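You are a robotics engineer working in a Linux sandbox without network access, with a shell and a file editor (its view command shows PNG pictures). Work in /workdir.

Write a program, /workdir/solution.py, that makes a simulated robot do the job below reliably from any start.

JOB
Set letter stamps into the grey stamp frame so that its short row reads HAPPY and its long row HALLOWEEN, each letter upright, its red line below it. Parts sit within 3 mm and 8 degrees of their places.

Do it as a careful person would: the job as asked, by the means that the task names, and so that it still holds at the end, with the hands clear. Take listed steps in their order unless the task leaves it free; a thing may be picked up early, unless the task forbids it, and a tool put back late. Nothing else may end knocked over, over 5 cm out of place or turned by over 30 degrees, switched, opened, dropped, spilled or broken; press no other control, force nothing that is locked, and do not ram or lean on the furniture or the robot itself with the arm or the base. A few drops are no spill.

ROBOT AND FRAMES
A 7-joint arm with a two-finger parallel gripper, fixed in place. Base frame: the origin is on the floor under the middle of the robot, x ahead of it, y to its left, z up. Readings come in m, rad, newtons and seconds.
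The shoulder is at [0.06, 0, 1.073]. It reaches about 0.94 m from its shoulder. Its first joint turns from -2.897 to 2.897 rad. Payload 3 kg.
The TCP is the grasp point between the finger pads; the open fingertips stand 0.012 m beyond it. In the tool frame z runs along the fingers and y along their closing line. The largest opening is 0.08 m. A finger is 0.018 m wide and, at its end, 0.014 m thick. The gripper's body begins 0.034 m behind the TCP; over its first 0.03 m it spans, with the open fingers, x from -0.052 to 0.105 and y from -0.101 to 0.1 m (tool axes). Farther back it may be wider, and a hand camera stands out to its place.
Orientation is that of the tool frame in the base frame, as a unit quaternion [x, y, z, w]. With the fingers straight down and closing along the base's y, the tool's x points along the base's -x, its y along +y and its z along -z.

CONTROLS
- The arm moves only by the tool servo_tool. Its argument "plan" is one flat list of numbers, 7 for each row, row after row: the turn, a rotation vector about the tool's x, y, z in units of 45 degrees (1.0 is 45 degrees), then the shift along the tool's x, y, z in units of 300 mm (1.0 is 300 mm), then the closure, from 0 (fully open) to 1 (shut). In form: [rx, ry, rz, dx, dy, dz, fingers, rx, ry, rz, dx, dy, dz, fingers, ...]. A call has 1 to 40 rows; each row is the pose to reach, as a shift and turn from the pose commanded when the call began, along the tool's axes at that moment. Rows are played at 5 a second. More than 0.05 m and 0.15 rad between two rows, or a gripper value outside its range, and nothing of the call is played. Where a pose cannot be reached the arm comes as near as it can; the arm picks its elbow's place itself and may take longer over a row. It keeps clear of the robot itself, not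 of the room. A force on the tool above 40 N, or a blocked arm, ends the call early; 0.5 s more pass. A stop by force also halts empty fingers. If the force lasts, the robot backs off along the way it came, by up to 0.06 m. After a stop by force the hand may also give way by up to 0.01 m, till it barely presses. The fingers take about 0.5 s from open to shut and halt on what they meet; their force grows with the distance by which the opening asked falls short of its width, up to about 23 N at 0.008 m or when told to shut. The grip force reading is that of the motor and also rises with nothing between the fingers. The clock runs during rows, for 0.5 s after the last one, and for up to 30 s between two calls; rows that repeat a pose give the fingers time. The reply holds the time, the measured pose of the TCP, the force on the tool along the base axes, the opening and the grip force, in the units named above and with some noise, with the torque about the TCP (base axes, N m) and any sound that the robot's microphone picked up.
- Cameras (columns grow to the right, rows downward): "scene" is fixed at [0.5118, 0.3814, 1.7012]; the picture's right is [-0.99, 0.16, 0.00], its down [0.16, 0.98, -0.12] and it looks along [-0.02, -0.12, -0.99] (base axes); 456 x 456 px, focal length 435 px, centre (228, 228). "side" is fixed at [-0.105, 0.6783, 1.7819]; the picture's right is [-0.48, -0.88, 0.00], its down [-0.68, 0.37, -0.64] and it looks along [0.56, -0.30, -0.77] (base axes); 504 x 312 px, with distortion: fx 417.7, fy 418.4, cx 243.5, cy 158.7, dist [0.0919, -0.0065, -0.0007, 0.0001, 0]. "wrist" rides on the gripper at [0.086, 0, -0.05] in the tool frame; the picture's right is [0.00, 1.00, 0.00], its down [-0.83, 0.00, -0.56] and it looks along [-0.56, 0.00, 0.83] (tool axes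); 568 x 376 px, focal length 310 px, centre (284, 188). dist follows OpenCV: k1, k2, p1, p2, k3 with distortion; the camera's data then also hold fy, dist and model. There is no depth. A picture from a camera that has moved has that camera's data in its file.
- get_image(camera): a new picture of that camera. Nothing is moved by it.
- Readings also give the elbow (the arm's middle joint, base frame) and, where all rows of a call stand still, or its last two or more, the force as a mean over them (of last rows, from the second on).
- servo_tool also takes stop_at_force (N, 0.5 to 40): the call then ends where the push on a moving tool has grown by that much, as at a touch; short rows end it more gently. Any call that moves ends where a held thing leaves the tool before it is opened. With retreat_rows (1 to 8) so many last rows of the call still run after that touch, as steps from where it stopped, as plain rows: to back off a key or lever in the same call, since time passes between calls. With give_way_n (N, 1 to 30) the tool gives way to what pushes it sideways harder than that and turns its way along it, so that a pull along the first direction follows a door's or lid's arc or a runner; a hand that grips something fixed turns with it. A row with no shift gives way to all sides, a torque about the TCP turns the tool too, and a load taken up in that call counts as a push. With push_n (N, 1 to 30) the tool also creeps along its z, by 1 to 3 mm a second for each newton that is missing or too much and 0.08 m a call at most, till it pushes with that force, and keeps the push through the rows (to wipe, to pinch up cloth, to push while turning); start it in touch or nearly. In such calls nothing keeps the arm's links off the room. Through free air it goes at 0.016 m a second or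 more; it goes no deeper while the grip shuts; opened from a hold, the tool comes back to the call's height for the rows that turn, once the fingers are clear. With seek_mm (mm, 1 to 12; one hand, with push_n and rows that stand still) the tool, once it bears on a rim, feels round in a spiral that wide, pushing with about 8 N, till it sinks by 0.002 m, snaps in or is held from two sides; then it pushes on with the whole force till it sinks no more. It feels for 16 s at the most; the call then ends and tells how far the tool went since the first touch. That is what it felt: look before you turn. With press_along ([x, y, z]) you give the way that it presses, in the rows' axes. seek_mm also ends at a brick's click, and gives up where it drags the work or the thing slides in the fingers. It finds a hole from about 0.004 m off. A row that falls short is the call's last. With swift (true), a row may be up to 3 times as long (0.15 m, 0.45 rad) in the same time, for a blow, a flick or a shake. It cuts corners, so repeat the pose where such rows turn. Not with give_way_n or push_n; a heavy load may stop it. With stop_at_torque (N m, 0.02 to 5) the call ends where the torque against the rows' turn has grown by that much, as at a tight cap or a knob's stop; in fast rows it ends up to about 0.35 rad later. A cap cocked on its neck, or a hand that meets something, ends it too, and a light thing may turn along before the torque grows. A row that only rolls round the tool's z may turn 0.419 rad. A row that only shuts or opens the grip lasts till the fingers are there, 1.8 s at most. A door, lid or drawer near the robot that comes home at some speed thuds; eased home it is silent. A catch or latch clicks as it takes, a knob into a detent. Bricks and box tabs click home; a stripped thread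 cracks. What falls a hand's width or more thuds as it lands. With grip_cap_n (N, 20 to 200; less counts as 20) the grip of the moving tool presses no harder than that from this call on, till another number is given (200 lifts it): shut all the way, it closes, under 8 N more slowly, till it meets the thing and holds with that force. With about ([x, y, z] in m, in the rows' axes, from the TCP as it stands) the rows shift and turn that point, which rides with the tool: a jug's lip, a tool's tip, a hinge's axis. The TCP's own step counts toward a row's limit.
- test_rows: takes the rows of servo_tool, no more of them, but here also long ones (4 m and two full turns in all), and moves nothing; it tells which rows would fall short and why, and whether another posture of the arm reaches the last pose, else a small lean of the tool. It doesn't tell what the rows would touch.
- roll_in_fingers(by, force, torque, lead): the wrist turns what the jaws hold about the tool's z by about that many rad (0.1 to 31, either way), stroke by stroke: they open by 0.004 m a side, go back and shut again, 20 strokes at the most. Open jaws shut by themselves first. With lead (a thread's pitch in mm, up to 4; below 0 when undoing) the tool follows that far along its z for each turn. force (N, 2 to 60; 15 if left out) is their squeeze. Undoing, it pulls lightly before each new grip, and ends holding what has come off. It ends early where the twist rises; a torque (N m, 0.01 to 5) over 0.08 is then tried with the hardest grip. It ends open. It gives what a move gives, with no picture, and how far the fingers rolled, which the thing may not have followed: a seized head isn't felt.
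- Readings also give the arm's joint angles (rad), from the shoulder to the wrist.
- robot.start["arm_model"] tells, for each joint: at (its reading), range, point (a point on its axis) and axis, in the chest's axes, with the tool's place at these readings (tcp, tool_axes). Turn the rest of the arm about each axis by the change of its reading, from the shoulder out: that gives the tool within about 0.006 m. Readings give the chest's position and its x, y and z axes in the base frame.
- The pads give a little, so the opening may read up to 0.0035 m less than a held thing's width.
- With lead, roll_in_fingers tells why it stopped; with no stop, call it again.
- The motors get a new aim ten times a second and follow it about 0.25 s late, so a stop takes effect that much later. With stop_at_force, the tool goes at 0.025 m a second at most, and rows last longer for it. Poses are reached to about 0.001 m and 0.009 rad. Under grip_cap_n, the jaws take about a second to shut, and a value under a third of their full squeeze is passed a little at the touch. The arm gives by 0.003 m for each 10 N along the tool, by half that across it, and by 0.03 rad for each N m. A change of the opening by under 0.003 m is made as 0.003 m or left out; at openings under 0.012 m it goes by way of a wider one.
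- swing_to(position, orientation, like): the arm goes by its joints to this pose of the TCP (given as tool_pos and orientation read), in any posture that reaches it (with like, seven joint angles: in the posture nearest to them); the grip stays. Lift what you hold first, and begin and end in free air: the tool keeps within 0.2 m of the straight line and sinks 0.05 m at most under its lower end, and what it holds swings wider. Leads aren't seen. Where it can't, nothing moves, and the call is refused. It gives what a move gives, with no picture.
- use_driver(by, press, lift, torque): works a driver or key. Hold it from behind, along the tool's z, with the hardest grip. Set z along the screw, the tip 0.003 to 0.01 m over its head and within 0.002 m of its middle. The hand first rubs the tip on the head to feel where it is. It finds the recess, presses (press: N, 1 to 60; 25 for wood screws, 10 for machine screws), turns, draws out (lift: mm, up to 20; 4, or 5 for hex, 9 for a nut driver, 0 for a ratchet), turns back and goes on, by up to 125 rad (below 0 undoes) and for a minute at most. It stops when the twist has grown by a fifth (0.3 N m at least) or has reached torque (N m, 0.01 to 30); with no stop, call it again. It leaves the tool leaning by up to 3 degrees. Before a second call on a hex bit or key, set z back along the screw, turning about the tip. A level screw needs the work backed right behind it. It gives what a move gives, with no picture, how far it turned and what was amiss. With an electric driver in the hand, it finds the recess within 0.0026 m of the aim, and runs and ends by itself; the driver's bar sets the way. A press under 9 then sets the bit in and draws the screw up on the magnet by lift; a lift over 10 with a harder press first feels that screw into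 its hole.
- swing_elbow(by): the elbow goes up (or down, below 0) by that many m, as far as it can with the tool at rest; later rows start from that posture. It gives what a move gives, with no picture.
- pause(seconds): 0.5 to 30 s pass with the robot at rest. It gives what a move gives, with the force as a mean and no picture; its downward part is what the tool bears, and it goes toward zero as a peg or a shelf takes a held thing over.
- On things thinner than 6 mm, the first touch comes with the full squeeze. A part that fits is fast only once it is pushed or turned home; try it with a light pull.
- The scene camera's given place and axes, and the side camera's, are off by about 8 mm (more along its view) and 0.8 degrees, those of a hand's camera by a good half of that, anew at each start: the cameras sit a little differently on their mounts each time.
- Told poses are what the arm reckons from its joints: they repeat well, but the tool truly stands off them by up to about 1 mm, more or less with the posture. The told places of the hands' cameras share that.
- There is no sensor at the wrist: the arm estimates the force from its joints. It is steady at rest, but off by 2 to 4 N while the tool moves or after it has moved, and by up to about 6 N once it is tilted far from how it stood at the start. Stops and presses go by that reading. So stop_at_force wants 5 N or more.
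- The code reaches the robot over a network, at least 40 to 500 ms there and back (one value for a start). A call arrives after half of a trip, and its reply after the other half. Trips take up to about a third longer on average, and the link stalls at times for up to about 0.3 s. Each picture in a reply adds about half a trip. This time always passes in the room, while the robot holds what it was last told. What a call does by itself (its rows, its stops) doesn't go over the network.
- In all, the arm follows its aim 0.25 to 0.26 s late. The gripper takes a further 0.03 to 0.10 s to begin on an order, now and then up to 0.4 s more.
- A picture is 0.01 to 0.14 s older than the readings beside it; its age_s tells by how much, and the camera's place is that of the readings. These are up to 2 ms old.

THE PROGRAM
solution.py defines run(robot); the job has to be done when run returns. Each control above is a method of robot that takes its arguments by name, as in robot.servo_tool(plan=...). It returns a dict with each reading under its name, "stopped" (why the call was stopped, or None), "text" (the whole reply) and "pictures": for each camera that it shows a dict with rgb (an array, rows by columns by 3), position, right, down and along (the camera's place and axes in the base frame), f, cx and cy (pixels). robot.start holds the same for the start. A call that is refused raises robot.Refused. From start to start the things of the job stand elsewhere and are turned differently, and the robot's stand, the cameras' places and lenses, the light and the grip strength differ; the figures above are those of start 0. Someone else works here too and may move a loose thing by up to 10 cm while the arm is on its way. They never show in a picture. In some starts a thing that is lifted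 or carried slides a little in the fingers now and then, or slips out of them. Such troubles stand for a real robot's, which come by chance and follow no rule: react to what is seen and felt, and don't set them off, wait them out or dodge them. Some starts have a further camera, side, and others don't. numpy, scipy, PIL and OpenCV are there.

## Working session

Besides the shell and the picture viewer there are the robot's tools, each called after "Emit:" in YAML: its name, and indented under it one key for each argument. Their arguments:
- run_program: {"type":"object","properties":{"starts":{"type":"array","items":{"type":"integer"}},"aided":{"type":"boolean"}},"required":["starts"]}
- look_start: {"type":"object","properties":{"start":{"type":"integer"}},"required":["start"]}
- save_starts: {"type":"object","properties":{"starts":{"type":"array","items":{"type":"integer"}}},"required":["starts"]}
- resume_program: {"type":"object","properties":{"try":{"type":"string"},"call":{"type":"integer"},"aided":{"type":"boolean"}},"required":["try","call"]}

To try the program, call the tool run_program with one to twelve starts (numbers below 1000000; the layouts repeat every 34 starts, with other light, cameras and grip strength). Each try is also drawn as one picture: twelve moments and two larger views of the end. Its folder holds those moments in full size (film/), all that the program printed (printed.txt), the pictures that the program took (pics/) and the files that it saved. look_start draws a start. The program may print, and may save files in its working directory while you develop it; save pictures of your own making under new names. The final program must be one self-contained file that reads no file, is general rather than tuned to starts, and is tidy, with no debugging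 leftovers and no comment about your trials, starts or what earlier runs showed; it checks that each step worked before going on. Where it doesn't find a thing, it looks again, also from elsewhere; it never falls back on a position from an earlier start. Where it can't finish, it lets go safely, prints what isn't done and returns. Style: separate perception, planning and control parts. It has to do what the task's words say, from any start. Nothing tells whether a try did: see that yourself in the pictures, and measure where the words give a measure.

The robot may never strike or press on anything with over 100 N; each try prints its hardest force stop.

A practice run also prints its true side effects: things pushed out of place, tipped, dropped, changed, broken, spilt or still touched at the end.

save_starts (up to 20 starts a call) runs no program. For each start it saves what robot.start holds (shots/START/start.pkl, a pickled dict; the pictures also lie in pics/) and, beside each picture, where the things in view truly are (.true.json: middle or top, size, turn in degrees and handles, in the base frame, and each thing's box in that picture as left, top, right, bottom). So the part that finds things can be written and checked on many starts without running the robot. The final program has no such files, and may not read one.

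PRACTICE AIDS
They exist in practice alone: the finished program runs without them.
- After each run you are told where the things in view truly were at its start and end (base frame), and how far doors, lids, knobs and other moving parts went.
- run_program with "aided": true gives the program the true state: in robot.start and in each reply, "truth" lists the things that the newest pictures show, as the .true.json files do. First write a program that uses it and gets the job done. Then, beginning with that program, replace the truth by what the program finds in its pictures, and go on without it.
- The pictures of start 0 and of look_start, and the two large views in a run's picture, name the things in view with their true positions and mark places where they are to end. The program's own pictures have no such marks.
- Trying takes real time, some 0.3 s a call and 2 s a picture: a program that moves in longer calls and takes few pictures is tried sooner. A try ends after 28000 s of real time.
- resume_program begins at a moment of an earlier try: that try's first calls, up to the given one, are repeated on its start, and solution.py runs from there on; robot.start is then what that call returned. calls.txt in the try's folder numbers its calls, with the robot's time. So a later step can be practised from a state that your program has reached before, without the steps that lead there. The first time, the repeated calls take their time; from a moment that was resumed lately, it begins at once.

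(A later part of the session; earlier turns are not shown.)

```bash
cd /workdir && cat src/d_letters.py src/e_stamps.py src/f_overview.py src/g_bench.py
```

```text
# ======================================================================================
# Perception: the printed faces of standing stamps
# ======================================================================================

# The type face as outlines (x, y, x, y, ...) in tenths of a millimetre. It includes letters
# that the words don't need, so that they aren't taken for ones that they do.
GLYPHS = {
    "A": [[-32, -42, -21, 76, 17, 76, 28, -42, 8, -42, 6, -22, -9, -22, -11, -42],
          [-7, -5, 4, -5, -2, 54]],
    "B": [[-28, -42, -28, 76, 1, 76, 16, 73, 25, 63, 27, 38, 17, 23, 26, 13, 28, -20, 20, -37,
           8, -42], [-6, 31, 5, 34, 5, 55, -6, 58], [-6, -22, 6, -19, 6, 9, -6, 13]],
    "E": [[-24, -42, -24, 76, 22, 76, 22, 55, -2, 55, -2, 29, 21, 29, 21, 9, -2, 9, -2, -21,
           23, -21, 23, -42]],
    "H": [[-30, -42, -30, 76, -8, 76, -8, 32, 5, 32, 5, 76, 27, 76, 27, -42, 5, -42, 5, 13,
           -8, 13, -8, -42]],
    "L": [[-23, -42, -23, 76, -1, 76, -1, -23, 23, -23, 23, -42]],
    "N": [[-29, -42, -29, 76, -6, 76, 7, 20, 7, 76, 28, 76, 28, -42, 6, -42, -7, 16, -7, -42]],
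    "O": [[-29, -18, -29, 52, -22, 69, -10, 75, 6, 75, 19, 68, 25, 53, 25, -19, 19, -34, 6, -41,
           -10, -41, -22, -34], [-8, -16, -8, 50, -2, 56, 4, 50, 4, -16, -2, -22]],
    "P": [[-28, -42, -28, 76, 10, 76, 22, 68, 27, 55, 27, 23, 18, 9, 7, 5, -6, 5, -6, -42],
          [-6, 25, 2, 25, 6, 32, 6, 49, 2, 55, -6, 55]],
    "R": [[-28, -42, -28, 76, 14, 76, 26, 65, 29, 47, 28, 30, 19, 20, 27, 9, 27, -42, 5, -42,
           5, 8, -5, 12, -5, -42], [-5, 31, 6, 34, 6, 53, -5, 56]],
    "S": [[-3, -41, -19, -36, -27, -21, -28, 1, -8, 1, -8, -16, -1, -22, 5, -18, 6, -7, 0, 6,
           -24, 30, -28, 48, -26, 61, -19, 71, -2, 75, 19, 68, 24, 58, 25, 42, 6, 42, 5, 51,
           -2, 56, -8, 51, -7, 42, 21, 14, 26, 0, 26, -17, 18, -36]],
    "T": [[-12, -42, -12, 54, -26, 54, -26, 76, 24, 76, 24, 54, 10, 54, 10, -42]],
    "W": [[-34, -42, -47, 76, -26, 76, -19, 2, -11, 76, 9, 76, 17, 2, 23, 76, 44, 76, 32, -42,
           6, -42, -1, 14, -8, -42]],
    "Y": [[-12, -42, -12, -1, -30, 76, -10, 76, -2, 38, 6, 76, 27, 76, 9, -1, 9, -42]],
}
RED_LINE = [[-60, -74, -60, -62, 60, -62, 60, -74]]
LETTERS = "".join(GLYPHS)
FACE_HALF = 8.5 * MM
FACE_CELL = 0.5 * MM


@lru_cache
def printed_faces():
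    """Darkness and redness of each letter's face."""
    size = Grid(np.eye(4), FACE_HALF, FACE_CELL).size

    def filled(outlines):
        fine = np.zeros(np.multiply(size, 5), np.float32)
        cv2.fillPoly(fine, [np.reshape(line, (-1, 2)) + len(fine) // 2 for line in outlines], 1)
        return cv2.resize(fine, size, interpolation=cv2.INTER_AREA)
    line = filled(RED_LINE)
    return np.array([np.dstack([0.8 * ink + 0.66 * line, 0.04 * ink + 0.48 * line])
                     for ink in map(filled, GLYPHS.values())])


def unit_patterns(patches):
    """Two-channel patches as unit vectors, free of an even or evenly sloping light."""
    size = patches.shape[-2]
    basis = np.vstack([np.ones(size * size), np.indices((size, size)).reshape(2, -1) - size // 2])
    basis /= norm(basis, axis=1, keepdims=True)
    flat = patches.reshape(len(patches), -1, 2)
    flat = (flat - basis.T @ (basis @ flat)).reshape(len(patches), -1)
    return flat / (norm(flat, axis=1, keepdims=True) + 1e-6)


def face_templates(resolution):
    sigma = 0.6 * MM / FACE_CELL / np.maximum(resolution, 0.3)
    return ndimage.gaussian_filter(printed_faces(), (0, sigma[1], sigma[0], 0), mode="constant")


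def face_colours(view, faces, step=1):
    points = Grid(np.eye(4), FACE_HALF, FACE_CELL).points[step - 1::step, step - 1::step]
    pixels = view.project(np.array([transform(face, points) for face in faces]))
    return np.maximum(sample(view.rgb, pixels, cv2.INTER_CUBIC), 0) + 1


def darkness_and_redness(rgb):
    rgb = rgb / rgb.mean(axis=(1, 2), keepdims=True)
    return np.stack([-rgb[..., 1], 1.5 * (rgb[..., 0] - rgb[..., 1])], axis=-1)


@dataclass
class Face:
    pose: np.ndarray    # middle of the face, at the height that its apparent size tells
    letter: str
    score: float        # correlation with that letter
    margin: float       # how much worse the next best letter fits, as a ratio of squared errors
    resolution: float


def read_face(view, pose):
    """Aligns a roughly placed face with the letter that fits it best, whatever blur and gamma."""
    def moved(x):
        sight = place(view.pose) - place(pose)
        return shifted(pose @ level_pose([x[0] * MM, x[1] * MM, 0], x[2] / 6), sight * x[3] / 12)
    templates = unit_patterns(face_templates(view.resolution(pose)))
    for probe in (0.6, 0.4, 0.25, 0.25, 0.25):
        steps = np.vstack([np.zeros(4), probe * np.eye(4), -probe * np.eye(4)])
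        rgb = face_colours(view, [moved(step) for step in steps])
        rgb = np.concatenate([rgb, [rgb[0] ** 1.5, blurred(rgb[0], 0.8)]])
        patterns = unit_patterns(darkness_and_redness(rgb))
        slopes = np.vstack([(patterns[1:5] - patterns[5:9]) / (2 * probe),
                            patterns[9:] - patterns[0]]).T
        gaps = (templates - patterns[0]).T
        changes = np.linalg.solve(slopes.T @ slopes + 5e-4 * np.eye(6), slopes.T @ gaps)
        errors = ((gaps - slopes @ changes) ** 2).sum(axis=0)
        best, second = np.argsort(errors)[:2]
        pose = moved(np.clip(changes[:, best], -2 * probe, 2 * probe))
    return Face(pose, LETTERS[best], 1 - errors[best] / 2, errors[second] / errors[best],
                view.resolution(pose).min())


def rough_face(view, spot):
    """The pose of a face round a dark spot, turned by its red line; None if there is none."""
    resolution = view.resolution(make_pose(spot))
    if resolution.min() < 0.6:
        return None

    def best_of(guesses, templates):
        stress_line = [1, 3]
        patterns = unit_patterns(darkness_and_redness(face_colours(view, guesses, 2)) * stress_line)
        scores = (patterns @ unit_patterns(templates[:, 1::2, 1::2] * stress_line).T).max(axis=1)
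        return guesses[scores.argmax()], scores.max()
    pose, score = best_of([level_pose(spot, yaw) @ make_pose([0, y * MM, 0])
                           for yaw in np.arange(0, 360, 15) * DEG for y in range(-5, 4)],
                          face_templates(np.array([0.7, 0.7])).mean(axis=0, keepdims=True))
    if score < 0.45:
        return None
    pose, score = best_of([pose @ level_pose([x * MM / 2, y * MM / 2, 0], yaw * 6 * DEG)
                           for x, y, yaw in product(range(-3, 4), range(-1, 2), range(-2, 3))],
                          face_templates(np.minimum(resolution, 1.2)))
    return pose if score > 0.6 else None


def find_faces(view, centre, half):
    """Printed faces that look up, at about the height of `centre` and within `half` of it."""
    grid = Grid(make_pose(centre), half, MM)
    green = view.rectify(view.log[..., 1], grid)
    darkness = blurred(cv2.morphologyEx(green, cv2.MORPH_BLACKHAT, disc(6)), 2.5)
    darkness *= cv2.erode(view.rectify(view.clear, grid), disc(6))
    faces = []
    for peak in peaks(darkness, 0.1, 7, 80):
        spot = grid.point(*peak)
        if any(norm(view.at_height(place(f.pose), centre[2]) - spot) < 0.6 * HEAD for f in faces):
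            continue
        pose = rough_face(view, spot)
        if pose is not None:
            face = read_face(view, pose)
            corners = transform(face.pose, np.array(list(product((-7, 7), (-8, 8), [0]))) * MM)
            if face.score > 0.93 and view.sees(corners).all():
                faces.append(face)
    return faces


# ======================================================================================
# Perception: stamps by their edges, in the hand or fallen over
# ======================================================================================

EDGE_ROUNDING = 0.25 * MM
STAMP_EDGES = np.array([
    [*(centre + (half - EDGE_ROUNDING) * np.insert(signs, axis, fraction)), *np.eye(3)[axis]]
    for (centre, half), axis in product(STAMP_BOXES, range(3))
    for signs in product((-1.0, 1.0), repeat=2)
    for fraction in np.linspace(-0.7, 0.7, round(half[axis] / (2.2 * MM)))])


def visible_edges(view, pose):
    """Points and directions along those edges of a stamp that it doesn't hide itself."""
    points, directions = np.hsplit(STAMP_EDGES, 2)
    sight = transform(inv(pose), place(view.pose)) - points
    sight /= norm(sight, axis=1, keepdims=True)
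    rays = points + sight * np.array([0.5, 2, 4, 7, 11, 16, 22])[:, None, None] * MM
    gaps = [box_distance(rays - centre, half) for centre, half in STAMP_BOXES]
    free = np.min(gaps, axis=(0, 1)) > -EDGE_ROUNDING
    return points[free], directions[free]


def search_stamp(views, trials, step):
    """Of trials (rotation, positions `step` apart), the pose whose edges the views show best."""
    middle = make_pose(trials[0][1].mean(axis=0))
    scores = np.zeros((len(trials), len(trials[0][1])))
    for view in views:
        sigma = max(0.4 * step / MM * view.resolution(middle).max(), 0.5)
        edges = blurred(view.edge_field * view.clear[..., None], sigma)
        to_camera = view.lens @ inv(view.pose)[:3]
        for (rotation, positions), score in zip(trials, scores):
            points, directions = visible_edges(view, make_pose(place(middle), rotation))
            points, directions = points @ rotation.T, directions @ rotation.T
            x, y = view.edge_pixels(place(middle) + points, directions)[1].T
            rays = (transform(to_camera, positions).astype(np.float32)[:, None]
                    + (points @ to_camera[:, :3].T).astype(np.float32))
            found = sample(edges, rays[..., :2] / rays[..., 2:]).reshape(len(positions), -1)
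            score += found @ np.column_stack([x * x - y * y, 2 * x * y]).ravel() / len(points)
    trial, position = np.unravel_index(scores.argmax(), scores.shape)
    return make_pose(trials[trial][1][position], trials[trial][0])


def fit_stamp(views, pose, axes, slack):
    """Refines a stamp's pose, with this slack along and about the axes. Gives it and its fit."""
    def moved(x):
        pivot = make_pose(place(pose), axes)
        return pivot @ small_motion(x) @ inv(pivot) @ pose

    def residuals(x):
        errors = np.concatenate([match.errors(moved(change + x)) for match in matches])
        return np.r_[softened(errors, reach / 4), (change + x) / slack]
    change = np.zeros(6)
    for reach in (4, 3, 2.5):
        matches = [EdgeMatch(view, moved(change), *visible_edges(view, moved(change)), reach)
                   for view in views]
        change = change + solve(residuals, 6)
    agreeing = sum(match.agreeing(moved(change), 1.0).sum() for match in matches)
    visible = sum(match.visible.sum() for match in matches)
    return moved(change), agreeing / max(visible, 30 * len(views))


def measure_hold(view, tool, expected):
    """The held stamp's pose in the tool frame: near the expected one unless it is seen to differ."""
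    axes, pose = tool[:3, :3], tool @ expected
    steady, steady_fit = fit_stamp([view], pose, axes, np.array([0.3, 0.5, 0.3, 2, 4, 4]) * 1e-3)
    shifts = lattice(np.arange(-7, 7.1, 0.7), (-0.7, 0, 0.7), np.arange(-4.2, 12, 0.7)) * MM
    trials = [(axes @ turn("y", angle * DEG) @ expected[:3, :3], place(pose) + shifts @ axes.T)
              for angle in range(-32, 33, 4)]
    slid, slid_fit = fit_stamp([view], search_stamp([view], trials, 0.7 * MM), axes,
                               np.array([3, 1, 3, 2, 100, 4]) * 1e-3)
    return inv(tool) @ (slid if slid_fit > max(steady_fit + 0.08, 0.6) else steady)


def find_fallen(views, centre, half, ground, tilts):
    """The pose of a stamp that rests on the ground with its shank at one of the tilts, or None."""
    spots = centre * [1, 1, 0] + lattice(*[np.arange(-half, half, 2 * MM)] * 2, [0])
    trials = []
    for tilt in tilts:
        for yaw in range(0, 360 if tilt < 90 else 90, 10):
            rotation = turn("z", yaw * DEG) @ turn("y", (90 + tilt) * DEG)
            corners = STAMP_CORNERS @ rotation.T
            heights = (ground(spots[:, None] + corners) - corners[:, 2]).max(axis=1)
            trials.append((rotation, spots + heights[:, None] * UP))
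    pose = search_stamp(views, trials, 2 * MM)
    positions = place(pose) + lattice(range(-3, 4), range(-3, 4), range(-4, 5)) * MM
    trials = [(turn("z", yaw) @ pose[:3, :3] @ turn("y", tilt), positions)
              for yaw, tilt in lattice((-4, 0, 4), range(-12, 13, 6)) * DEG]
    pose, fit = fit_stamp(views, search_stamp(views, trials, MM), np.eye(3),
                          np.array([3, 3, 3, 40, 40, 100]) * 1e-3)
    return pose if fit > 0.52 else None


# ======================================================================================
# Perception: the whole table, from the scene camera
# ======================================================================================

CLUTTER_HEIGHTS = (50 * MM, 85 * MM)    # assumed for unknown things, at their rims and within


class Overview:
    """What a wide view tells about the table that the frame lies on."""

    def __init__(self, view, frame):
        self.view, self.frame = view, frame
        self.grid = Grid(shifted(frame.pose, -UP * FRAME.height), (0.75, 0.55), 2 * MM)
        beside_frame = np.abs(frame.outside(self.grid.points) - 45 * MM) < 30 * MM
        wood = np.median(view.rectify(view.log, self.grid)[beside_frame], axis=0)
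        difference = blurred(view.log, 0.7) - wood
        light = difference.mean(axis=2)
        self.wooden = (norm(difference - light[..., None], axis=2) < 0.16) * view.clear
        even = cv2.morphologyEx(light, cv2.MORPH_GRADIENT, disc(1)) < 0.11
        self.like_table = self.wooden * even * (light > -0.45)
        regions = ndimage.label(self.depth_in(self.flat(self.like_table) > 0.5) > 5 * MM)[0]
        shares = np.bincount(regions[beside_frame], minlength=regions.max() + 1)
        main = (shares[regions] > 0.05 * beside_frame.sum()) & (regions > 0)
        self.bare = self.depth_in(~main) <= 5 * MM

    def flat(self, image, height=0.0):
        """The image on the grid, for what is at that height over the table."""
        lifted = Grid(shifted(self.grid.pose, UP * height), self.grid.middle * self.grid.cell,
                      self.grid.cell)
        return self.view.rectify(image, lifted)

    def depth_in(self, mask):
        """For each cell, the distance to the nearest one that is not in the mask."""
        return cv2.distanceTransform(mask.astype(np.uint8), cv2.DIST_L2, 5) * self.grid.cell

    def at(self, layer, points):
        return sample(layer, self.grid.pixel(points).clip(0, 2 * self.grid.middle))

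    @cached_property
    def openness(self):
        """How far the bare table reaches round each cell, specks aside."""
        return self.depth_in(blurred(self.bare.astype(np.float32), 2) > 0.6)

    @cached_property
    def racks(self):
        found = plates_in_overview(self.view, RACK, [self.grid.pose[2, 3] + RACK.height], 5, 0.48)
        return [rack for rack in found
                if self.view.rectify(self.wooden, Grid(rack.pose, RACK.half, 5 * MM)).mean() > 0.5
                and self.at(self.from_front, rack.sockets).min() > 0
                and self.frame.outside(rack.sockets).min() > 0]

    @cached_property
    def from_front(self):
        """How far each cell is behind the table's edge that faces the robot."""
        hull = cv2.convexHull(cv2.findNonZero(self.bare.astype(np.uint8)))
        corners = self.grid.point(*cv2.approxPolyDP(hull, 4, True)[:, 0, ::-1].T)
        inward = np.cross(UP, np.roll(corners, -1, axis=0) - corners)
        front = np.argmax(((corners - SHOULDER) * inward).sum(axis=1))
        distance = (self.grid.points - corners[front]) @ inward[front] / norm(inward[front])
        return distance.astype(np.float32)

    @cached_property
    def from_plates(self):
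        return np.min([plate.outside(self.grid.points) for plate in [self.frame, *self.racks]], 0)

    @cached_property
    def from_clutter(self):
        """Signed distance from what is unseen, or too bulky for a stamp and not a plate."""
        other = (self.from_front > 8 * MM) & (self.from_plates > 12 * MM) & ~self.bare
        core = self.depth_in(other) > 25 * MM
        foreign = self.flat(self.wooden) + self.flat(self.wooden, CLUTTER_HEIGHTS[0]) < 0.5
        other = core | (other & foreign & (self.depth_in(~core) < 35 * MM))
        other = self.depth_in(self.depth_in(~other) < 12 * MM) > 12 * MM
        return self.depth_in(~other) - self.depth_in(other)

    @cached_property
    def leads(self):
        """Places of small things on the table, the most distinct first."""
        small = ~self.bare & (self.from_front > 8 * MM) & (self.from_plates > 10 * MM)
        small &= (self.from_clutter > 4 * MM) & (blurred(self.flat(self.wooden), 3) > 0.4)
        size = blurred(self.depth_in(small), 2)
        return [self.view.at_height(self.grid.point(*peak), self.grid.pose[2, 3] + HEAD)
                for peak in peaks(size, 4 * MM, 10, 40)]


# ======================================================================================
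# Perception: what is known about the table and the things on it
# ======================================================================================

@dataclass(eq=False)
class Stamp:
    pose: np.ndarray
    letter: str = ""        # not known while the stamp lies fallen
    margin: float = 0.0     # how clearly the letter was read
    failed_grasps: list = field(default_factory=list)

    @property
    def top(self):
        return transform(self.pose, UP * HEAD / 2)


class Bench:
    def __init__(self, frame_pose):
        self.frame = Plate(FRAME, frame_pose)
        self.z = frame_pose[2, 3] - FRAME.height
        self.overview = None
        self.stamps = []

    @property
    def plates(self):
        return [self.frame, *self.overview.racks]

    def slot_pose(self, slot):
        """Where the stamp for the letter TEXT[slot] belongs."""
        return self.frame.pose @ make_pose(FRAME.sockets[slot] + UP * HEAD / 2)

    def slot_of(self, stamp):
        """The slot in which a stamp sits as it should, or None."""
        slot = int(flat_distance(self.frame.sockets, place(stamp.pose)).argmin())
        error = motion_vector(inv(self.slot_pose(slot)) @ stamp.pose)
        fits = norm(error[:3]) < 3 * MM and norm(error[3:]) < 7 * DEG
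        return slot if fits and stamp.letter == TEXT[slot] else None

    def open_slots(self):
        return sorted(set(range(len(TEXT))) - set(map(self.slot_of, self.stamps)))

    def loose_stamps(self):
        return [stamp for stamp in self.stamps if self.slot_of(stamp) is None]

    def missing(self):
        """How many of the stamps that the words need are not accounted for."""
        letters = [stamp.letter for stamp in self.stamps]
        lacking = sum(max(TEXT.count(letter) - letters.count(letter), 0) for letter in set(TEXT))
        return lacking - letters.count("")

    def stamps_near(self, point, radius):
        return [stamp for stamp in self.stamps if flat_distance(place(stamp.pose), point) < radius]

    def forget(self, stamps):
        self.stamps = [stamp for stamp in self.stamps if stamp not in stamps]

    def move_frame(self, pose):
        for stamp in self.stamps:
            if self.frame.outside(place(stamp.pose)) < 0:
                stamp.pose = pose @ inv(self.frame.pose) @ stamp.pose
        self.frame = Plate(FRAME, pose)

    def ground(self, points):
        """The height of the table or plate under each point."""
        return self.z + np.max([(plate.outside(points) < 0) * plate.shape.height
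                                for plate in self.plates], axis=0)

    def standing_pose(self, view, face):
        """The pose of the stamp with this face, taken to stand on the ground or in a socket."""
        top = place(face.pose)
        ground = self.ground(top)
        for z in (ground + HEAD + SHANK_LENGTH, ground + HEAD):
            if abs(z - top[2]) < 7 * MM:
                top = view.at_height(top, z)
        return level_pose(top - UP * HEAD / 2, yaw_of(face.pose))

    def note_faces(self, view, centre, half):
        """Records the standing stamps that a view shows round `centre`, and gives them."""
        seen = []
        for face in find_faces(view, np.r_[centre[:2], self.z + 2 * HEAD], half):
            if face.resolution < 0.85:
                continue
            pose = self.standing_pose(view, face)
            known = self.stamps_near(place(pose), 0.75 * HEAD)
            stamp = known[0] if known else Stamp(pose)
            if face.margin > min(stamp.margin, 2):
                stamp.letter, stamp.margin = face.letter, face.margin
            stamp.pose = pose
            self.forget(known)
            self.stamps.append(stamp)
            seen.append(stamp)
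        return seen

    def hide_stamps(self, view):
        for stamp in self.stamps:
            corners = transform(stamp.pose, STAMP_CORNERS)
            if transform(inv(view.pose), corners)[:, 2].min() > 10 * MM:
                view.hide(corners, 2)
```

```bash
cd /workdir && cat src/h_kin.py src/i_room.py src/j_plan.py src/m_control.py
```

```text
# ======================================================================================
# Planning: what the arm can reach and how it gets there
# ======================================================================================

SHOULDER = np.array([0.06, 0.0, 1.073])
ARM_LENGTH = 0.7175         # shoulder to wrist, all but stretched
WRIST_OFFSET = 0.088        # from the wrist to the tool's axis
WRIST_TO_TCP = 0.207        # along the tool's axis
TWIST_RANGE = np.array([-112, 202]) * DEG
FULL_OPENING = 80 * MM
FINGERTIP = 12 * MM         # beyond the TCP
FINGERS_DOWN = np.diag([-1.0, 1.0, -1.0])


def tool_pose(position, heading, lean=0.0):
    """The camera looks towards `heading`; a positive lean swings the fingertips that way too."""
    return make_pose(position, turn("z", heading) @ turn("y", -lean) @ FINGERS_DOWN)


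def heading_of(tool):
    return np.arctan2(-tool[0, 1], tool[1, 1])


def lean_of(tool):
    return np.arctan2(-tool[2, 0], -tool[2, 2])


def azimuth_of(point):
    return np.arctan2(point[1] - SHOULDER[1], point[0] - SHOULDER[0])


def around_shoulder(azimuth, radius, z):
    return np.array([SHOULDER[0] + radius * np.cos(azimuth),
                     SHOULDER[1] + radius * np.sin(azimuth), z])


def twist_of(tool):
    return wrap(heading_of(tool) - azimuth_of(place(tool)), TWIST_RANGE.mean())


def spare_reach(tool):
    x, y, z = transform(inv(tool), SHOULDER)
    return ARM_LENGTH - np.hypot(np.hypot(x, y) - WRIST_OFFSET, z + WRIST_TO_TCP)


def within_reach(tool, margin=0.0):
    radius, twist = flat_distance(place(tool), SHOULDER), twist_of(tool)
    outward_lean = lean_of(tool) * np.cos(twist)
    return (spare_reach(tool) > margin and radius > 0.3 and TWIST_RANGE[0] < twist < TWIST_RANGE[1]
            and outward_lean < np.interp(radius, [0.35, 0.6, 0.85], [25, 42, 70]) * DEG)


def route(start, goal, stride=0.04):
    """Poses from start to goal on an arc round the shoulder, unwinding the wrist as needed."""
    def coordinates(tool):
        return np.array([azimuth_of(place(tool)), flat_distance(place(tool), SHOULDER), tool[2, 3],
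                         twist_of(tool), lean_of(tool)])

    def pose_at(azimuth, radius, z, twist, lean):
        tool = tool_pose(around_shoulder(azimuth, radius, z), azimuth + twist, lean)
        radius += 1.2 * min(spare_reach(tool), 0)
        return make_pose(around_shoulder(azimuth, radius, z), tool[:3, :3])
    first, last = coordinates(start), coordinates(goal)
    azimuth, radius, z, twist, lean = last - first
    length = norm([azimuth * max(first[1], last[1]), radius, z])
    count = int(max(length / stride, np.hypot(azimuth + twist, lean) / 0.135)) + 1
    return [pose_at(*values) for values in np.linspace(first, last, count + 1)[1:-1]] + [goal]


def raised(tool, z):
    return shifted(tool, UP * max(z - tool[2, 3], 0))


def aiming_pose(mount, target, heading, lean, distance):
    """The tool pose that has the target in the hand camera's picture, well above the fingers."""
    tool = tool_pose((0, 0, 0), heading, lean)
    return shifted(tool, target - transform(tool @ mount, np.array([0, -0.2, 1]) * distance))


# ======================================================================================
# Planning: keeping clear of things
# ======================================================================================

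PASSING_HEIGHT = 54 * MM    # of the hand's or its load's lowest point, over the table
FINGER_PROFILE = [(12, 14), (4, 15), (-4, 18), (-12, 21), (-24, 26)]    # (z, thickness) in mm
HAND_BODY = np.vstack([lattice(np.linspace(-32, 32, 6), np.linspace(-101, 101, 15), [-34]),
                       lattice([-54], np.linspace(-60, 60, 9), [-46]),
                       *[lattice([x], np.linspace(-26, 26, 5), [z])
                         for x, z in ((48, -34), (64, -34), (80, -34), (93, -48), (105, -62))]]) * MM


@lru_cache
def finger_points(opening):
    return np.array([[x * MM, side * (opening / 2 + share * thickness * MM), z * MM]
                     for side, x, share in product((-1, 1), (-9, -3, 3, 9), (0, 0.5, 1))
                     for z, thickness in FINGER_PROFILE])


def hand_points(tool, opening, hold=None):
    """Points on the undersides of the fingers, hand, camera and wrist, and of a held stamp."""
    inward = transform(inv(tool), SHOULDER) * [1, 1, 0]
    inward /= norm(inward)
    axle = np.outer(np.linspace(-0.08, 0.08, 9), np.cross(UP, inward))
    wrist = transform(tool, inward * WRIST_OFFSET - UP * WRIST_TO_TCP + axle) - UP * 0.06
    load = [] if hold is None else [transform(hold, STAMP_CORNERS)]
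    return np.vstack([transform(tool, np.vstack([finger_points(opening), HAND_BODY, *load])), wrist])


class Obstacles:
    """The things on the bench as boxes, leaving out the stamp that is to be handled."""

    def __init__(self, bench, handled=None):
        self.bench = bench
        boxes = [(plate.pose, plate.shape.half, 0.0, plate.shape.height) for plate in bench.plates]
        boxes += [(stamp.pose, [HEAD / 2] * 2, HEAD / 2, HEAD + SHANK_LENGTH)
                  for stamp in bench.stamps if stamp is not handled]
        self.to_boxes = np.array([inv(pose @ make_pose(UP * (top - height / 2)))[:3]
                                  for pose, _, top, height in boxes])
        self.halves = np.array([[*half, height / 2] for _, half, _, height in boxes])

    def gap(self, points):
        """The least distance of the points from the plates and stamps."""
        local = np.tensordot(points, self.to_boxes[..., :3], (1, 2)) + self.to_boxes[..., 3]
        return box_distance(local, self.halves).min()

    def clutter_gap(self, points):
        """The least distance of the points from unknown things, whose heights are a guess."""
        beside = self.bench.overview.at(self.bench.overview.from_clutter, points)
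        heights = np.interp(-beside, (15 * MM, 60 * MM), CLUTTER_HEIGHTS)
        return np.maximum(beside, points[:, 2] - self.bench.z - heights).min()

    def tightness(self, tool, opening, hold=None):
        """A cost for a pose near things: 0 with room to spare, infinite where it can't be taken."""
        if not within_reach(tool):
            return np.inf
        points = hand_points(tool, opening, hold)
        gap = self.gap(points)
        if gap < 0.7 * MM or points[:, 2].min() < self.bench.z + 1.8 * MM:
            return np.inf
        return (1.5 * max(1 - gap / (5 * MM), 0) + max(1 - self.clutter_gap(points) / (4 * MM), 0)
                + max(1 - spare_reach(tool) / (8 * MM), 0))

    def passable(self, tool, opening, hold=None):
        points = hand_points(tool, opening, hold)
        return (points[:, 2].min() >= self.bench.z + PASSING_HEIGHT
                and min(self.gap(points), self.clutter_gap(points)) > 10 * MM)

    def above(self, tool, opening, hold=None):
        """The lowest pose straight over this one at which the hand may move sideways."""
        poses = [shifted(tool, UP * lift) for lift in np.arange(0, 0.2, 4 * MM)]
        return next((pose for pose in poses if self.passable(pose, opening, hold)), poses[-1])

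    def passage(self, start, goal, opening, hold=None):
        """Poses that lead up, across as low as is safe, and down."""
        ends = [self.above(pose, opening, hold) for pose in (start, goal)]
        for z in min(end[2, 3] for end in ends) + np.arange(0, 0.15, 10 * MM):
            up, over = (raised(end, z) for end in ends)
            across = route(up, over)
            if all(self.passable(shifted(pose, UP * MM), opening, hold) for pose in across):
                break
        return [*route(start, up, 0.03), up, *across, over, *route(over, goal, 0.02)]


# ======================================================================================
# Planning: where to look from, how to grasp and where to put down
# ======================================================================================

LEAN_RANGE = np.array([-61, 39]) * DEG    # in which a stamp can be put on the table
RELEASE_OPENING = 36 * MM
SLOT_OPENING = 26 * MM


def plan_views(bench, mount, target, distance, like, count=1):
    """Poses that show the target: first one much like the pose `like`, then from other sides."""
    def effort(tool):
        return 0.25 * abs(twist_of(tool) - twist_of(like)) + abs(lean_of(tool) - lean_of(like))

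    def novelty(tool):
        return min([norm(place(tool @ mount) - place(other @ mount)) for other in chosen] + [0.11])
    obstacles, chosen = Obstacles(bench), []
    heading = azimuth_of(target) + twist_of(like)
    options = [aiming_pose(mount, target, heading + twist, lean, distance)
               for twist, lean in lattice(range(0, 360, 20), (-36, -24, -12, 0, 12)) * DEG]
    options = [tool for tool in options
               if within_reach(tool, 6 * MM) and obstacles.passable(tool, FULL_OPENING)]
    while options and len(chosen) < count:
        chosen.append(min(options, key=lambda tool: effort(tool) - 30 * novelty(tool)))
    return chosen


def search_raster(bench):
    """Places that cover the table within reach, from the frame outward."""
    overview = bench.overview
    offsets = sorted(lattice(range(-5, 6), range(-3, 4), [0]) * 0.1, key=lambda p: norm(p * [1, 2, 0]))
    return [point for point in transform(bench.frame.pose, offsets)
            if flat_distance(point, SHOULDER) < 0.92 and overview.at(overview.from_front, point) > 0
            and overview.at(overview.from_clutter, point) > -0.08]


@dataclass
class Grasp:
    tool: np.ndarray
    opening: float
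    hold: np.ndarray    # the stamp's pose in the tool frame, once the fingers have shut
    cost: float


def squared(hold):
    """A stamp's pose in the tool frame after the pads have centred it and laid it flat."""
    axis = hold[:3, np.abs(hold[1, :3]).argmax()]
    swing = Rotation.align_vectors([[0, np.sign(axis[1]), 0]], [axis])[0].as_matrix()
    return make_pose(place(hold) * [1, 0, 1], swing @ hold[:3, :3])


def upright_lean(hold):
    """The tool's lean at which the held stamp is upright."""
    return np.arctan2(-hold[0, 2], -hold[2, 2])


def resting_lean(hold):
    """The lean at which to put a held stamp down, and whether it then stands or lies."""
    for quarter in (0, 1, -1, 2):
        lean = wrap(upright_lean(hold) + quarter * np.pi / 2)
        if LEAN_RANGE[0] - 7 * DEG < lean < LEAN_RANGE[1] + 7 * DEG:
            break
    return np.clip(lean, *LEAN_RANGE), quarter


def suits_slot(hold):
    """Whether the fingers would come beside the row, and the camera over its empty end."""
    return hold[1, 1] < -0.99 and abs(upright_lean(hold)) < 22 * DEG and hold[2, 3] > 3 * MM


def grasp_directions(bench, stamp, for_slot):
    """(cost, heading, lean, width) of the ways to take a stamp by two sides of its head."""
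    free_standing = stamp.letter and bench.ground(place(stamp.pose)) == bench.z
    skews = (0, -10, 10, -20, 20, -30, 30) if free_standing else (0,)
    for axis in (*stamp.pose[:3, :2].T, *-stamp.pose[:3, :2].T):
        if abs(axis[2]) > 0.7:
            continue
        heading = np.arctan2(-axis[0], axis[1])
        for lean in np.arange(-50, 36, 5) * DEG:
            hold = inv(tool_pose(stamp.top, heading, lean)) @ stamp.pose
            put_lean, quarter = resting_lean(hold)
            askew = abs(wrap(upright_lean(hold) + quarter * np.pi / 2 - put_lean))
            detour = 0 if for_slot and suits_slot(hold) else 1.2 + 2.5 * abs(quarter) + 8 * askew
            for skew in np.array(skews) * DEG:
                yield (detour + 1.5 * abs(lean) + 5 * abs(skew), heading + skew, lean,
                       HEAD * (np.cos(skew) + abs(np.sin(skew))))


def plan_grasp(bench, stamp, for_slot):
    """The best Grasp, or None. It favours taking a stamp straight to its slot, else standing it up."""
    obstacles, options, best = Obstacles(bench, stamp), [], None
    for cost, heading, lean, width in grasp_directions(bench, stamp, for_slot):
        centred = tool_pose(place(stamp.pose), heading, lean)
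        cost += sum(1.5 * max(1 - norm(centred[:3, :3] - failed[:3, :3]) / 0.5, 0)
                    for failed in stamp.failed_grasps)
        for x, z, play in product((0, -4, 4), (5, 8, 11, 13), (10, 5)):
            options.append((cost + 0.1 * (abs(x) + z - 5) + 0.04 * (10 - play),
                            centred @ make_pose([x * MM, 0, -z * MM]), width + play * MM))
    for cost, tool, opening in sorted(options, key=lambda option: option[0]):
        if best and cost >= best.cost:
            break
        cost += obstacles.tightness(tool, opening)
        if cost < (best.cost if best else np.inf):
            best = Grasp(tool, opening, squared(inv(tool) @ stamp.pose), cost)
    return best


def choose_stamp(bench, slot):
    """The stamp to handle next for a slot: one in its way, its own, a fallen one, or a neighbour."""
    def wanted(stamp):
        return stamp.letter == TEXT[slot]
    loose = [stamp for stamp in bench.loose_stamps() if stamp.letter in TEXT]
    in_the_way = [stamp for stamp in loose if bench.frame.outside(place(stamp.pose)) < 0
                  or flat_distance(place(stamp.pose), bench.frame.sockets[slot]) < 2 * HEAD]
    due = in_the_way or list(filter(wanted, loose)) or [s for s in loose if not s.letter]
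    neighbours = [other for stamp in due for other in bench.stamps_near(stamp.top, 2.5 * HEAD)
                  if other.letter in TEXT and other not in due]
    for stamps in (due, neighbours):
        plans = [(stamp, plan_grasp(bench, stamp, wanted(stamp))) for stamp in stamps]
        plans = [(stamp, grasp) for stamp, grasp in plans if grasp]
        if plans:
            return min(plans, key=lambda plan: plan[1].cost)
    return None, None


def resting_pose(bench, hold, spot, heading):
    """The tool pose at which the held stamp rests on the table with its head over the spot."""
    tool = tool_pose((0, 0, 0), heading, resting_lean(hold)[0])
    lowest = transform(tool @ hold, STAMP_CORNERS)[:, 2].min()
    return shifted(tool, np.r_[spot[:2] - place(tool @ hold)[:2], bench.z - lowest])


def plan_rests(bench, hold, start):
    """Open places (spot, heading) to put a held stamp where it is easy to take again, best first."""
    obstacles, overview = Obstacles(bench), bench.overview
    room = np.minimum(overview.openness, overview.from_front - 25 * MM)[::12, ::12]
    spots = overview.grid.points[::12, ::12][room > 25 * MM]
    costs = (flat_distance(spots, place(start)) + flat_distance(spots, place(bench.frame.pose))
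             - 8 * np.minimum(room[room > 25 * MM], 55 * MM))
    twists = sorted(np.array([-90, 0, 90, 180]) * DEG, key=lambda t: abs(t - twist_of(start)))
    for spot in spots[np.argsort(costs)]:
        if not 0.38 < flat_distance(spot, SHOULDER) < 0.77 or obstacles.gap(spot[None]) < 30 * MM:
            continue
        for heading in azimuth_of(spot) + np.array(twists):
            tool = resting_pose(bench, hold, spot, heading)
            poses = [tool]
            if resting_lean(hold)[1]:
                shank = -(tool @ hold)[:3, 2]
                poses.append(tool_pose(spot + UP * HEAD, np.arctan2(shank[1], shank[0]), 30 * DEG))
            if all(obstacles.tightness(pose, RELEASE_OPENING) == 0 for pose in poses):
                yield spot, heading
                break


# ======================================================================================
# Control
# ======================================================================================

MOST_ROWS = 40
TOUCH_FORCE = 6.0


class Setback(Exception):
    """A step didn't go as planned, and the job has to take stock before it goes on."""


class Arm:
    """The robot's controls in terms of poses and openings."""

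    def __init__(self, robot):
        self.robot = robot
        self.reading = robot.start
        self.aim = self.pose    # the pose that the arm was last told to take
        self.asked_opening = self.opening
        self.told_mount = inv(self.pose) @ told_pose(self.picture("wrist"))
        self.corrections = {"wrist": np.eye(4), "scene": np.eye(4)}

    @property
    def pose(self):
        rotation = Rotation.from_quat(self.reading["orientation"]).as_matrix()
        return make_pose(self.reading["tool_pos"], rotation)

    @property
    def opening(self):
        return self.reading["opening"]

    @property
    def mount(self):
        """The hand camera's pose in the tool frame."""
        return self.told_mount @ self.corrections["wrist"]

    def picture(self, camera):
        return self.robot.get_image(camera=camera)["pictures"][camera]

    def view(self, camera):
        return View(self.picture(camera), self.corrections[camera])

    def hide_fingers(self, view):
        for side in (-1, 1):
            finger = [[x, side * (self.opening / 2 + y), z] for x in (-10 * MM, 10 * MM)
                      for y, z in np.array([[0, 12], [15, 12], [0, -12], [28, -40]]) * MM]
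            view.hide(transform(self.pose, finger), 4)
        return view

    def look(self):
        return self.hide_fingers(self.view("wrist"))

    def rows(self, poses):
        closure = np.clip(1 - self.asked_opening / FULL_OPENING, 0, 1)
        steps = [motion_vector(inv(self.aim) @ pose) for pose in poses]
        return np.ravel([[*step[3:] / (45 * DEG), *step[:3] / 0.3, closure]
                         for step in steps]).tolist()

    def can_reach(self, goal):
        poses = route(self.aim, goal)[::-2][:MOST_ROWS][::-1]
        try:
            reply = self.robot.test_rows(plan=self.rows(poses))
        except self.robot.Refused:
            return False
        return "row" not in str(reply.get("would fall short", ""))

    def follow(self, poses, **options):
        """Goes through the poses. Tells whether it arrived without a stop."""
        for first in range(0, len(poses), MOST_ROWS):
            part = poses[first:first + MOST_ROWS]
            try:
                self.reading = self.robot.servo_tool(plan=self.rows(part), **options)
            except self.robot.Refused as refusal:
                raise Setback(f"a move was refused ({refusal})") from refusal
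            miss = motion_vector(inv(part[-1]) @ self.pose)
            if self.reading["stopped"] or norm(miss[:3]) > 4 * MM or norm(miss[3:]) > 3 * DEG:
                self.aim = self.pose
                return False
            # A small miss is mostly friction in the joints, which the next move doesn't inherit.
            self.aim = part[-1] @ small_motion(miss * np.clip(norm(miss[:3]) / (1.5 * MM), 0.3, 1))
        return True

    def move(self, poses):
        if not self.follow(poses):
            raise Setback(f"a move ended early ({self.reading['stopped'] or 'out of reach'})")

    def lower(self, goal, touches=(0.0,), force=TOUCH_FORCE):
        """Feels its way down to the goal, slowly near the heights over it where it may touch.

        Gives the height over the goal at which it ended.
        """
        height = self.aim[2, 3] - goal[2, 3]
        poses = route(self.aim, shifted(goal, UP * height), 4 * MM)
        poses.append(poses[-1])
        while height > 0:
            near = any(-2 * MM < height - touch < 6 * MM for touch in touches)
            height = max(height - (1.5 if near else 4) * MM, 0)
            poses.append(shifted(goal, UP * height))
        self.follow(poses, stop_at_force=force)
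        return self.pose[2, 3] - goal[2, 3]

    def rise(self, height):
        self.move(route(self.aim, shifted(self.aim, UP * height), 0.02))

    def grip(self, opening):
        self.asked_opening = opening
        self.follow([self.aim] * 3)
```

```bash
cd /workdir && cat src/p_job.py
```

```text
# ======================================================================================
# The job
# ======================================================================================

# (twist, lean, distance, place along the frame) of the views that calibrate the hand camera
CALIBRATION_VIEWS = [(0, 0, 0.25, 0), (-90, 0, 0.24, -0.03), (-90, -20, 0.22, 0.05),
                     (0, 10, 0.21, 0.07), (0, -10, 0.21, -0.07), (90, 15, 0.2, 0.04),
                     (90, -20, 0.22, -0.04), (180, 0, 0.22, 0)]
LOOKING_DISTANCE = 0.2
STEPS_PER_SLOT = 10
ROUNDS = 3
# offsets along and across the row, in mm, at which a stamp is tried on its socket
NUDGES = [(0, 0), (0, 0), (1.5, 0), (-1.5, 0), (0, 1.5), (0, -1.5), (3, 0), (-3, 0)]


class Job:
    def __init__(self, robot):
        self.arm = Arm(robot)
        self.safe_height = self.arm.pose[2, 3]
        self.bench = None
        self.hold = None        # the held stamp's pose in the tool frame
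        self.last_seen = []     # places where stamps went missing
        self.written_off = 0    # stamps that a full search didn't find

    # ---- moving --------------------------------------------------------------------------

    def travel(self, goal, opening=None):
        """Goes to the goal over the things on the table, changing the opening once it is clear."""
        arm, obstacles = self.arm, Obstacles(self.bench)
        if opening is not None and abs(opening - arm.asked_opening) > MM:
            if not obstacles.passable(arm.aim, arm.opening):
                arm.move(route(arm.aim, obstacles.above(arm.aim, FULL_OPENING), 0.02))
            arm.asked_opening = opening
        arm.move(obstacles.passage(arm.aim, goal, max(arm.opening, arm.asked_opening), self.hold))

    def parked_views(self):
        """Scene pictures with the arm out of the way, to one side and to the other."""
        arm = self.arm
        middle = azimuth_of(transform(arm.view("scene").pose, UP))
        side = 1 if azimuth_of(place(arm.aim)) > middle else -1
        for azimuth in middle + np.array([side, -side]) * 55 * DEG:
            up = raised(arm.aim, self.safe_height)
            up = shifted(up, (place(up) - SHOULDER) * [1, 1, 0] * 2 * min(spare_reach(up), 0))
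            parked = tool_pose(around_shoulder(azimuth, 0.4, self.safe_height), azimuth)
            arm.move(route(arm.aim, up) + route(up, parked))
            yield arm.view("scene")

    # ---- looking -------------------------------------------------------------------------

    def get_bearings(self):
        """Finds the frame, calibrates both cameras on it and takes stock of the table."""
        self.arm.asked_opening = FULL_OPENING
        for view in chain([self.arm.view("scene")], self.parked_views(), self.parked_views()):
            found = plates_in_overview(view, FRAME, np.arange(0.6, 0.95, 0.08), 3, 0.6)
            views = self.calibrate(frame_in_overview(view, found[0].pose)) if found else None
            if views:
                break
        else:
            raise Setback("the stamp frame was not found")
        self.take_overview()
        for view in views[::2]:
            self.bench.note_faces(view, place(self.bench.frame.pose), 0.2)

    def calibrate(self, frame):
        """Looks at the frame from all sides. Gives the views if they agree on where it is."""
        arm, views, poses = self.arm, [], []
        for twist, lean, distance, along in CALIBRATION_VIEWS:
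            goal = aiming_pose(arm.mount, transform(frame, [along, 0, 0]),
                               azimuth_of(place(frame)) + twist * DEG, lean * DEG, distance)
            if not within_reach(goal, 6 * MM) or not arm.follow(route(arm.aim, goal)):
                continue
            view = arm.look()
            pose = frame_near(view, frame, 40 * MM)
            if pose is not None:
                views.append(view)
                poses.append(pose)
                frame = poses[0]
        if len(views) < 5:
            return None
        correction, frame = calibrate_camera(views, poses)
        if min(fit_frame(view, frame, MM)[1] for view in views) < 0.4:
            return None
        arm.corrections["wrist"] = correction
        self.bench = Bench(frame)
        self.safe_height = self.bench.z + 0.24
        return views

    def take_overview(self):
        bench, overviews = self.bench, []
        for view in self.parked_views():
            score, plate = search_plate_near(view, bench.frame, 50 * MM)
            if bench.overview is None and score > 0.6:
                error = bench.frame.pose @ inv(frame_in_overview(view, plate.pose))
                view.correction = inv(view.told) @ error @ view.pose
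            overviews.append(Overview(view, bench.frame))
        bench.overview = best = max(overviews, key=lambda overview: overview.bare.sum())
        self.arm.corrections["scene"] = best.view.correction
        bench.forget([stamp for stamp in bench.stamps
                      if best.at(best.openness, place(stamp.pose)) > HEAD / 2])

    def look_at(self, point, count=1, distance=LOOKING_DISTANCE):
        """Views of a place on the table from as many sides."""
        arm, views = self.arm, []
        like = tool_pose(place(arm.aim), heading_of(arm.aim), -12 * DEG)
        target = np.r_[point[:2], self.bench.z + HEAD]
        for pose in plan_views(self.bench, arm.mount, target, distance, like, count):
            self.travel(pose, FULL_OPENING if self.hold is None else None)
            views.append(arm.look())
        return views

    def survey(self, points):
        """Reads the standing stamps at these places."""
        points = sorted(points, key=azimuth_of)
        while points:
            group = [point for point in points if flat_distance(point, points[0]) < 0.13]
            middle = (np.min(group, axis=0) + np.max(group, axis=0)) / 2
            points = points[1:]
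            for view in self.look_at(middle):
                self.bench.note_faces(view, middle, 0.17)
                points = [point for point in points if not self.bench.stamps_near(point, HEAD)
                          and not view.shows_well(np.r_[point[:2], self.bench.z + 2 * HEAD])]

    def examine(self, point, half=60 * MM):
        """Finds out afresh what stands or lies round a place."""
        bench, views = self.bench, self.look_at(point, 3)
        if not views:
            return
        seen = [stamp for view in views for stamp in bench.note_faces(view, point, 0.14)]
        gone = [stamp for stamp in bench.stamps_near(point, half) if stamp not in seen]
        bench.forget([stamp for stamp in gone if bench.slot_of(stamp) is None])
        for tilts in ((0, 90), (0, 90), (-70, -55, -40, -20, 20, 40)):
            if bench.missing() <= 0:
                break
            for view in views:
                bench.hide_stamps(view)
            pose = find_fallen(views, point, half, bench.ground, tilts)
            if pose is not None:
                bench.stamps.append(Stamp(pose))

    def search(self):
        """Looks further and further afield till all stamps are accounted for."""
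        bench = self.bench

        def complete():
            return bench.missing() <= self.written_off

        def new_leads():
            return [lead for lead in bench.overview.leads if not bench.stamps_near(lead, 16 * MM)
                    and flat_distance(lead, SHOULDER) < 0.95]
        while self.last_seen and not complete():
            self.examine(self.last_seen.pop())
        self.last_seen = []
        if complete():
            return
        if self.surveyed:
            self.take_overview()
        self.surveyed = True
        self.survey(new_leads() + [s for rack in bench.overview.racks for s in rack.sockets])
        for point in new_leads() + search_raster(bench):
            if complete():
                return
            self.examine(point)
        self.written_off = max(bench.missing(), 0)

    def track_frame(self, view):
        """Keeps up with the frame. Tells whether the view showed it where it was believed to be."""
        bench = self.bench
        bench.hide_stamps(view)
        pose, share = fit_frame(view, bench.frame.pose)
        if share > 0.45:
            bench.move_frame(pose)
        else:
            self.find_frame()
        return share > 0.45

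    def find_frame(self):
        """Takes the frame's pose anew from overhead, in case that it has been moved."""
        bench = self.bench
        for distance, half in ((0.3, 0.14), (0.22, 0.02)):
            poses = [frame_near(view, bench.frame.pose, half)
                     for view in self.look_at(place(bench.frame.pose), 2, distance)]
            poses = [pose for pose in poses if pose is not None]
            if not poses:
                raise Setback("the frame is not where it was")
            bench.move_frame(poses[-1])

    def check_hold(self):
        """Measures how the stamp sits in the fingers. Gives the view of what lies beyond them."""
        view = self.arm.view("wrist")
        self.hold = measure_hold(view, self.arm.pose, self.hold)
        view.hide(transform(self.arm.pose @ self.hold, STAMP_CORNERS), 4)
        return self.arm.hide_fingers(view)

    def check_frame(self):
        """Reads the stamps in the frame afresh."""
        bench, seen = self.bench, []
        for slot in (6, 2, 12):
            for view in self.look_at(bench.frame.sockets[slot], distance=0.18):
                seen += bench.note_faces(view, bench.frame.sockets[slot], 0.09)
                self.track_frame(view)
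        unseen = [stamp for stamp in bench.stamps
                  if bench.slot_of(stamp) is not None and stamp not in seen]
        self.last_seen += [stamp.top for stamp in unseen]
        bench.forget(unseen)

    # ---- handling ------------------------------------------------------------------------

    def lose(self, stamp, why):
        self.bench.forget([stamp])
        self.last_seen.append(stamp.top)
        raise Setback(why)

    def sight(self, stamp):
        """Reads a standing stamp from where the hand is. Gives the view and the face's place."""
        view = self.arm.look()
        if stamp not in self.bench.note_faces(view, stamp.top, 0.07):
            self.lose(stamp, f"the {stamp.letter} is not where it stood")
        return view, stamp.top

    def approach(self, stamp, grasp, slot):
        """Brings the open fingers just over a standing stamp by sight. Gives the final Grasp."""
        arm, bench = self.arm, self.bench
        for pose in plan_views(bench, arm.mount, stamp.top, 0.14, grasp.tool):
            self.travel(pose, grasp.opening)
        first = self.sight(stamp)
        grasp, planned = plan_grasp(bench, stamp, stamp.letter == TEXT[slot]), stamp.pose
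        if grasp is None:
            raise Setback(f"there is no room to take the {stamp.letter}")
        close = shifted(grasp.tool, UP * 24 * MM)
        self.travel(close, grasp.opening)
        if lean_of(close) < 12 * DEG:
            top = triangulate([first, self.sight(stamp)])
            if norm(top - first[1]) > 9 * MM or abs(yaw_of(inv(planned) @ stamp.pose)) > 4 * DEG:
                raise Setback(f"the {stamp.letter} has shifted")
            stamp.pose = shifted(planned, top - first[1])
            grasp.tool = shifted(grasp.tool, top - first[1])
        return grasp

    def take(self, stamp, grasp, slot):
        arm = self.arm
        try:
            if not arm.can_reach(grasp.tool):
                raise Setback("a grasp is out of reach")
            if stamp.letter:
                grasp = self.approach(stamp, grasp, slot)
            else:
                self.travel(Obstacles(self.bench).above(grasp.tool, grasp.opening), grasp.opening)
            if arm.lower(grasp.tool, touches=() if stamp.letter else (0,)) > 3 * MM:
                raise Setback("the hand met something on its way down")
        except Setback:
            stamp.failed_grasps.append(grasp.tool)
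            raise
        arm.grip(0)
        if not 0.85 * HEAD < arm.opening < grasp.opening - 2 * MM:
            arm.grip(grasp.opening)
            self.lose(stamp, "the fingers did not get hold of a stamp's head")
        self.hold = squared(inv(arm.pose) @ stamp.pose)
        self.bench.forget([stamp])

    def insert(self, slot):
        """Tries the held stamp on its socket, and lets go if it goes home. Tells whether it did."""
        arm, bench = self.arm, self.bench
        for nudge in NUDGES:
            seated = bench.slot_pose(slot) @ inv(self.hold)
            self.travel(Obstacles(bench).above(seated, arm.opening, self.hold))
            if not self.track_frame(self.check_hold()):
                continue
            if not suits_slot(self.hold):
                break
            pressed = bench.slot_pose(slot) @ make_pose(np.r_[nudge, -1.5] * MM) @ inv(self.hold)
            short = arm.lower(pressed, touches=(MM, SHANK_LENGTH))
            if 3 * MM < short < SHANK_LENGTH - 2 * MM:
                short = arm.lower(pressed, touches=(MM, short), force=2 * TOUCH_FORCE)
            if short < 3.5 * MM:
                self.release(SLOT_OPENING)
                return True
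        return False

    def release(self, opening):
        self.last_seen.append(place(self.arm.pose @ self.hold))
        self.arm.grip(opening)
        self.hold = None

    def confirm(self, slot):
        """Lifts the hand off a stamp that was just set, and reads it where it sits."""
        self.arm.rise(70 * MM)
        view = self.arm.look()
        self.bench.note_faces(view, self.bench.frame.sockets[slot], 0.8 * HEAD)
        self.track_frame(view)

    def set_down(self):
        """Puts the held stamp on an open part of the table, upright if the hold allows it."""
        arm, bench = self.arm, self.bench
        for spot, heading in islice(plan_rests(bench, self.hold, arm.aim), 12):
            rest = resting_pose(bench, self.hold, spot, heading)
            if not arm.can_reach(rest):
                continue
            self.travel(Obstacles(bench).above(rest, arm.opening, self.hold))
            bench.note_faces(self.check_hold(), spot, 0.1)
            rest = resting_pose(bench, self.hold, spot, heading)
            if Obstacles(bench).gap(hand_points(rest, RELEASE_OPENING, self.hold)) < 2 * MM:
                continue
            if arm.lower(shifted(rest, -UP * 1.5 * MM), touches=(MM,)) < 7 * MM:
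                self.release(RELEASE_OPENING)
                return spot
        raise Setback("no place was found to put a stamp down")

    # ---- the whole -----------------------------------------------------------------------

    def advance(self, slot):
        """Handles one stamp for the sake of a slot. Tells whether there was one to handle."""
        if self.hold is None:
            stamp, grasp = choose_stamp(self.bench, slot)
            if stamp is None:
                return False
            self.take(stamp, grasp, slot)
            if stamp.letter == TEXT[slot] and suits_slot(self.hold) and self.insert(slot):
                self.confirm(slot)
                return True
        self.survey([self.set_down()])
        return True

    def take_stock(self):
        """After a setback, finds out whether a stamp that was held is still in the fingers."""
        if self.hold is not None:
            self.arm.grip(0)
            if self.arm.opening < HEAD / 2:
                self.release(SLOT_OPENING)

    def fill(self, slot):
        for _ in range(STEPS_PER_SLOT):
            try:
                if self.hold is None:
                    self.search()
                if slot not in self.bench.open_slots() or not self.advance(slot):
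                    return
            except Setback as setback:
                print(f"At letter {slot + 1} ({TEXT[slot]}): {setback}.")
                self.take_stock()

    def do(self):
        self.surveyed = False
        self.get_bearings()
        for _ in range(ROUNDS):
            for slot in self.bench.open_slots():
                self.fill(slot)
            self.check_frame()
            if not self.bench.open_slots():
                break

    def withdraw(self):
        """Puts down what is still held and lifts the hand clear."""
        if self.hold is not None:
            self.set_down()
        self.arm.follow(route(self.arm.aim, raised(self.arm.aim, self.safe_height)))

    def report(self):
        slots = self.bench.open_slots() if self.bench else range(len(TEXT))
        if not slots:
            print(f"Done: the frame reads {SHORT_WORD} / {LONG_WORD}.")
        for slot in slots:
            word, first = (SHORT_WORD, 0) if slot < len(SHORT_WORD) else (LONG_WORD, len(SHORT_WORD))
            print(f"Not done: letter {slot - first + 1} ({TEXT[slot]}) of {word} is not set.")


def run(robot):
    job = Job(robot)
    for step in (job.do, job.withdraw):
        try:
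            step()
        except Setback as setback:
            print(f"Stopped: {setback}.")
    job.report()
```

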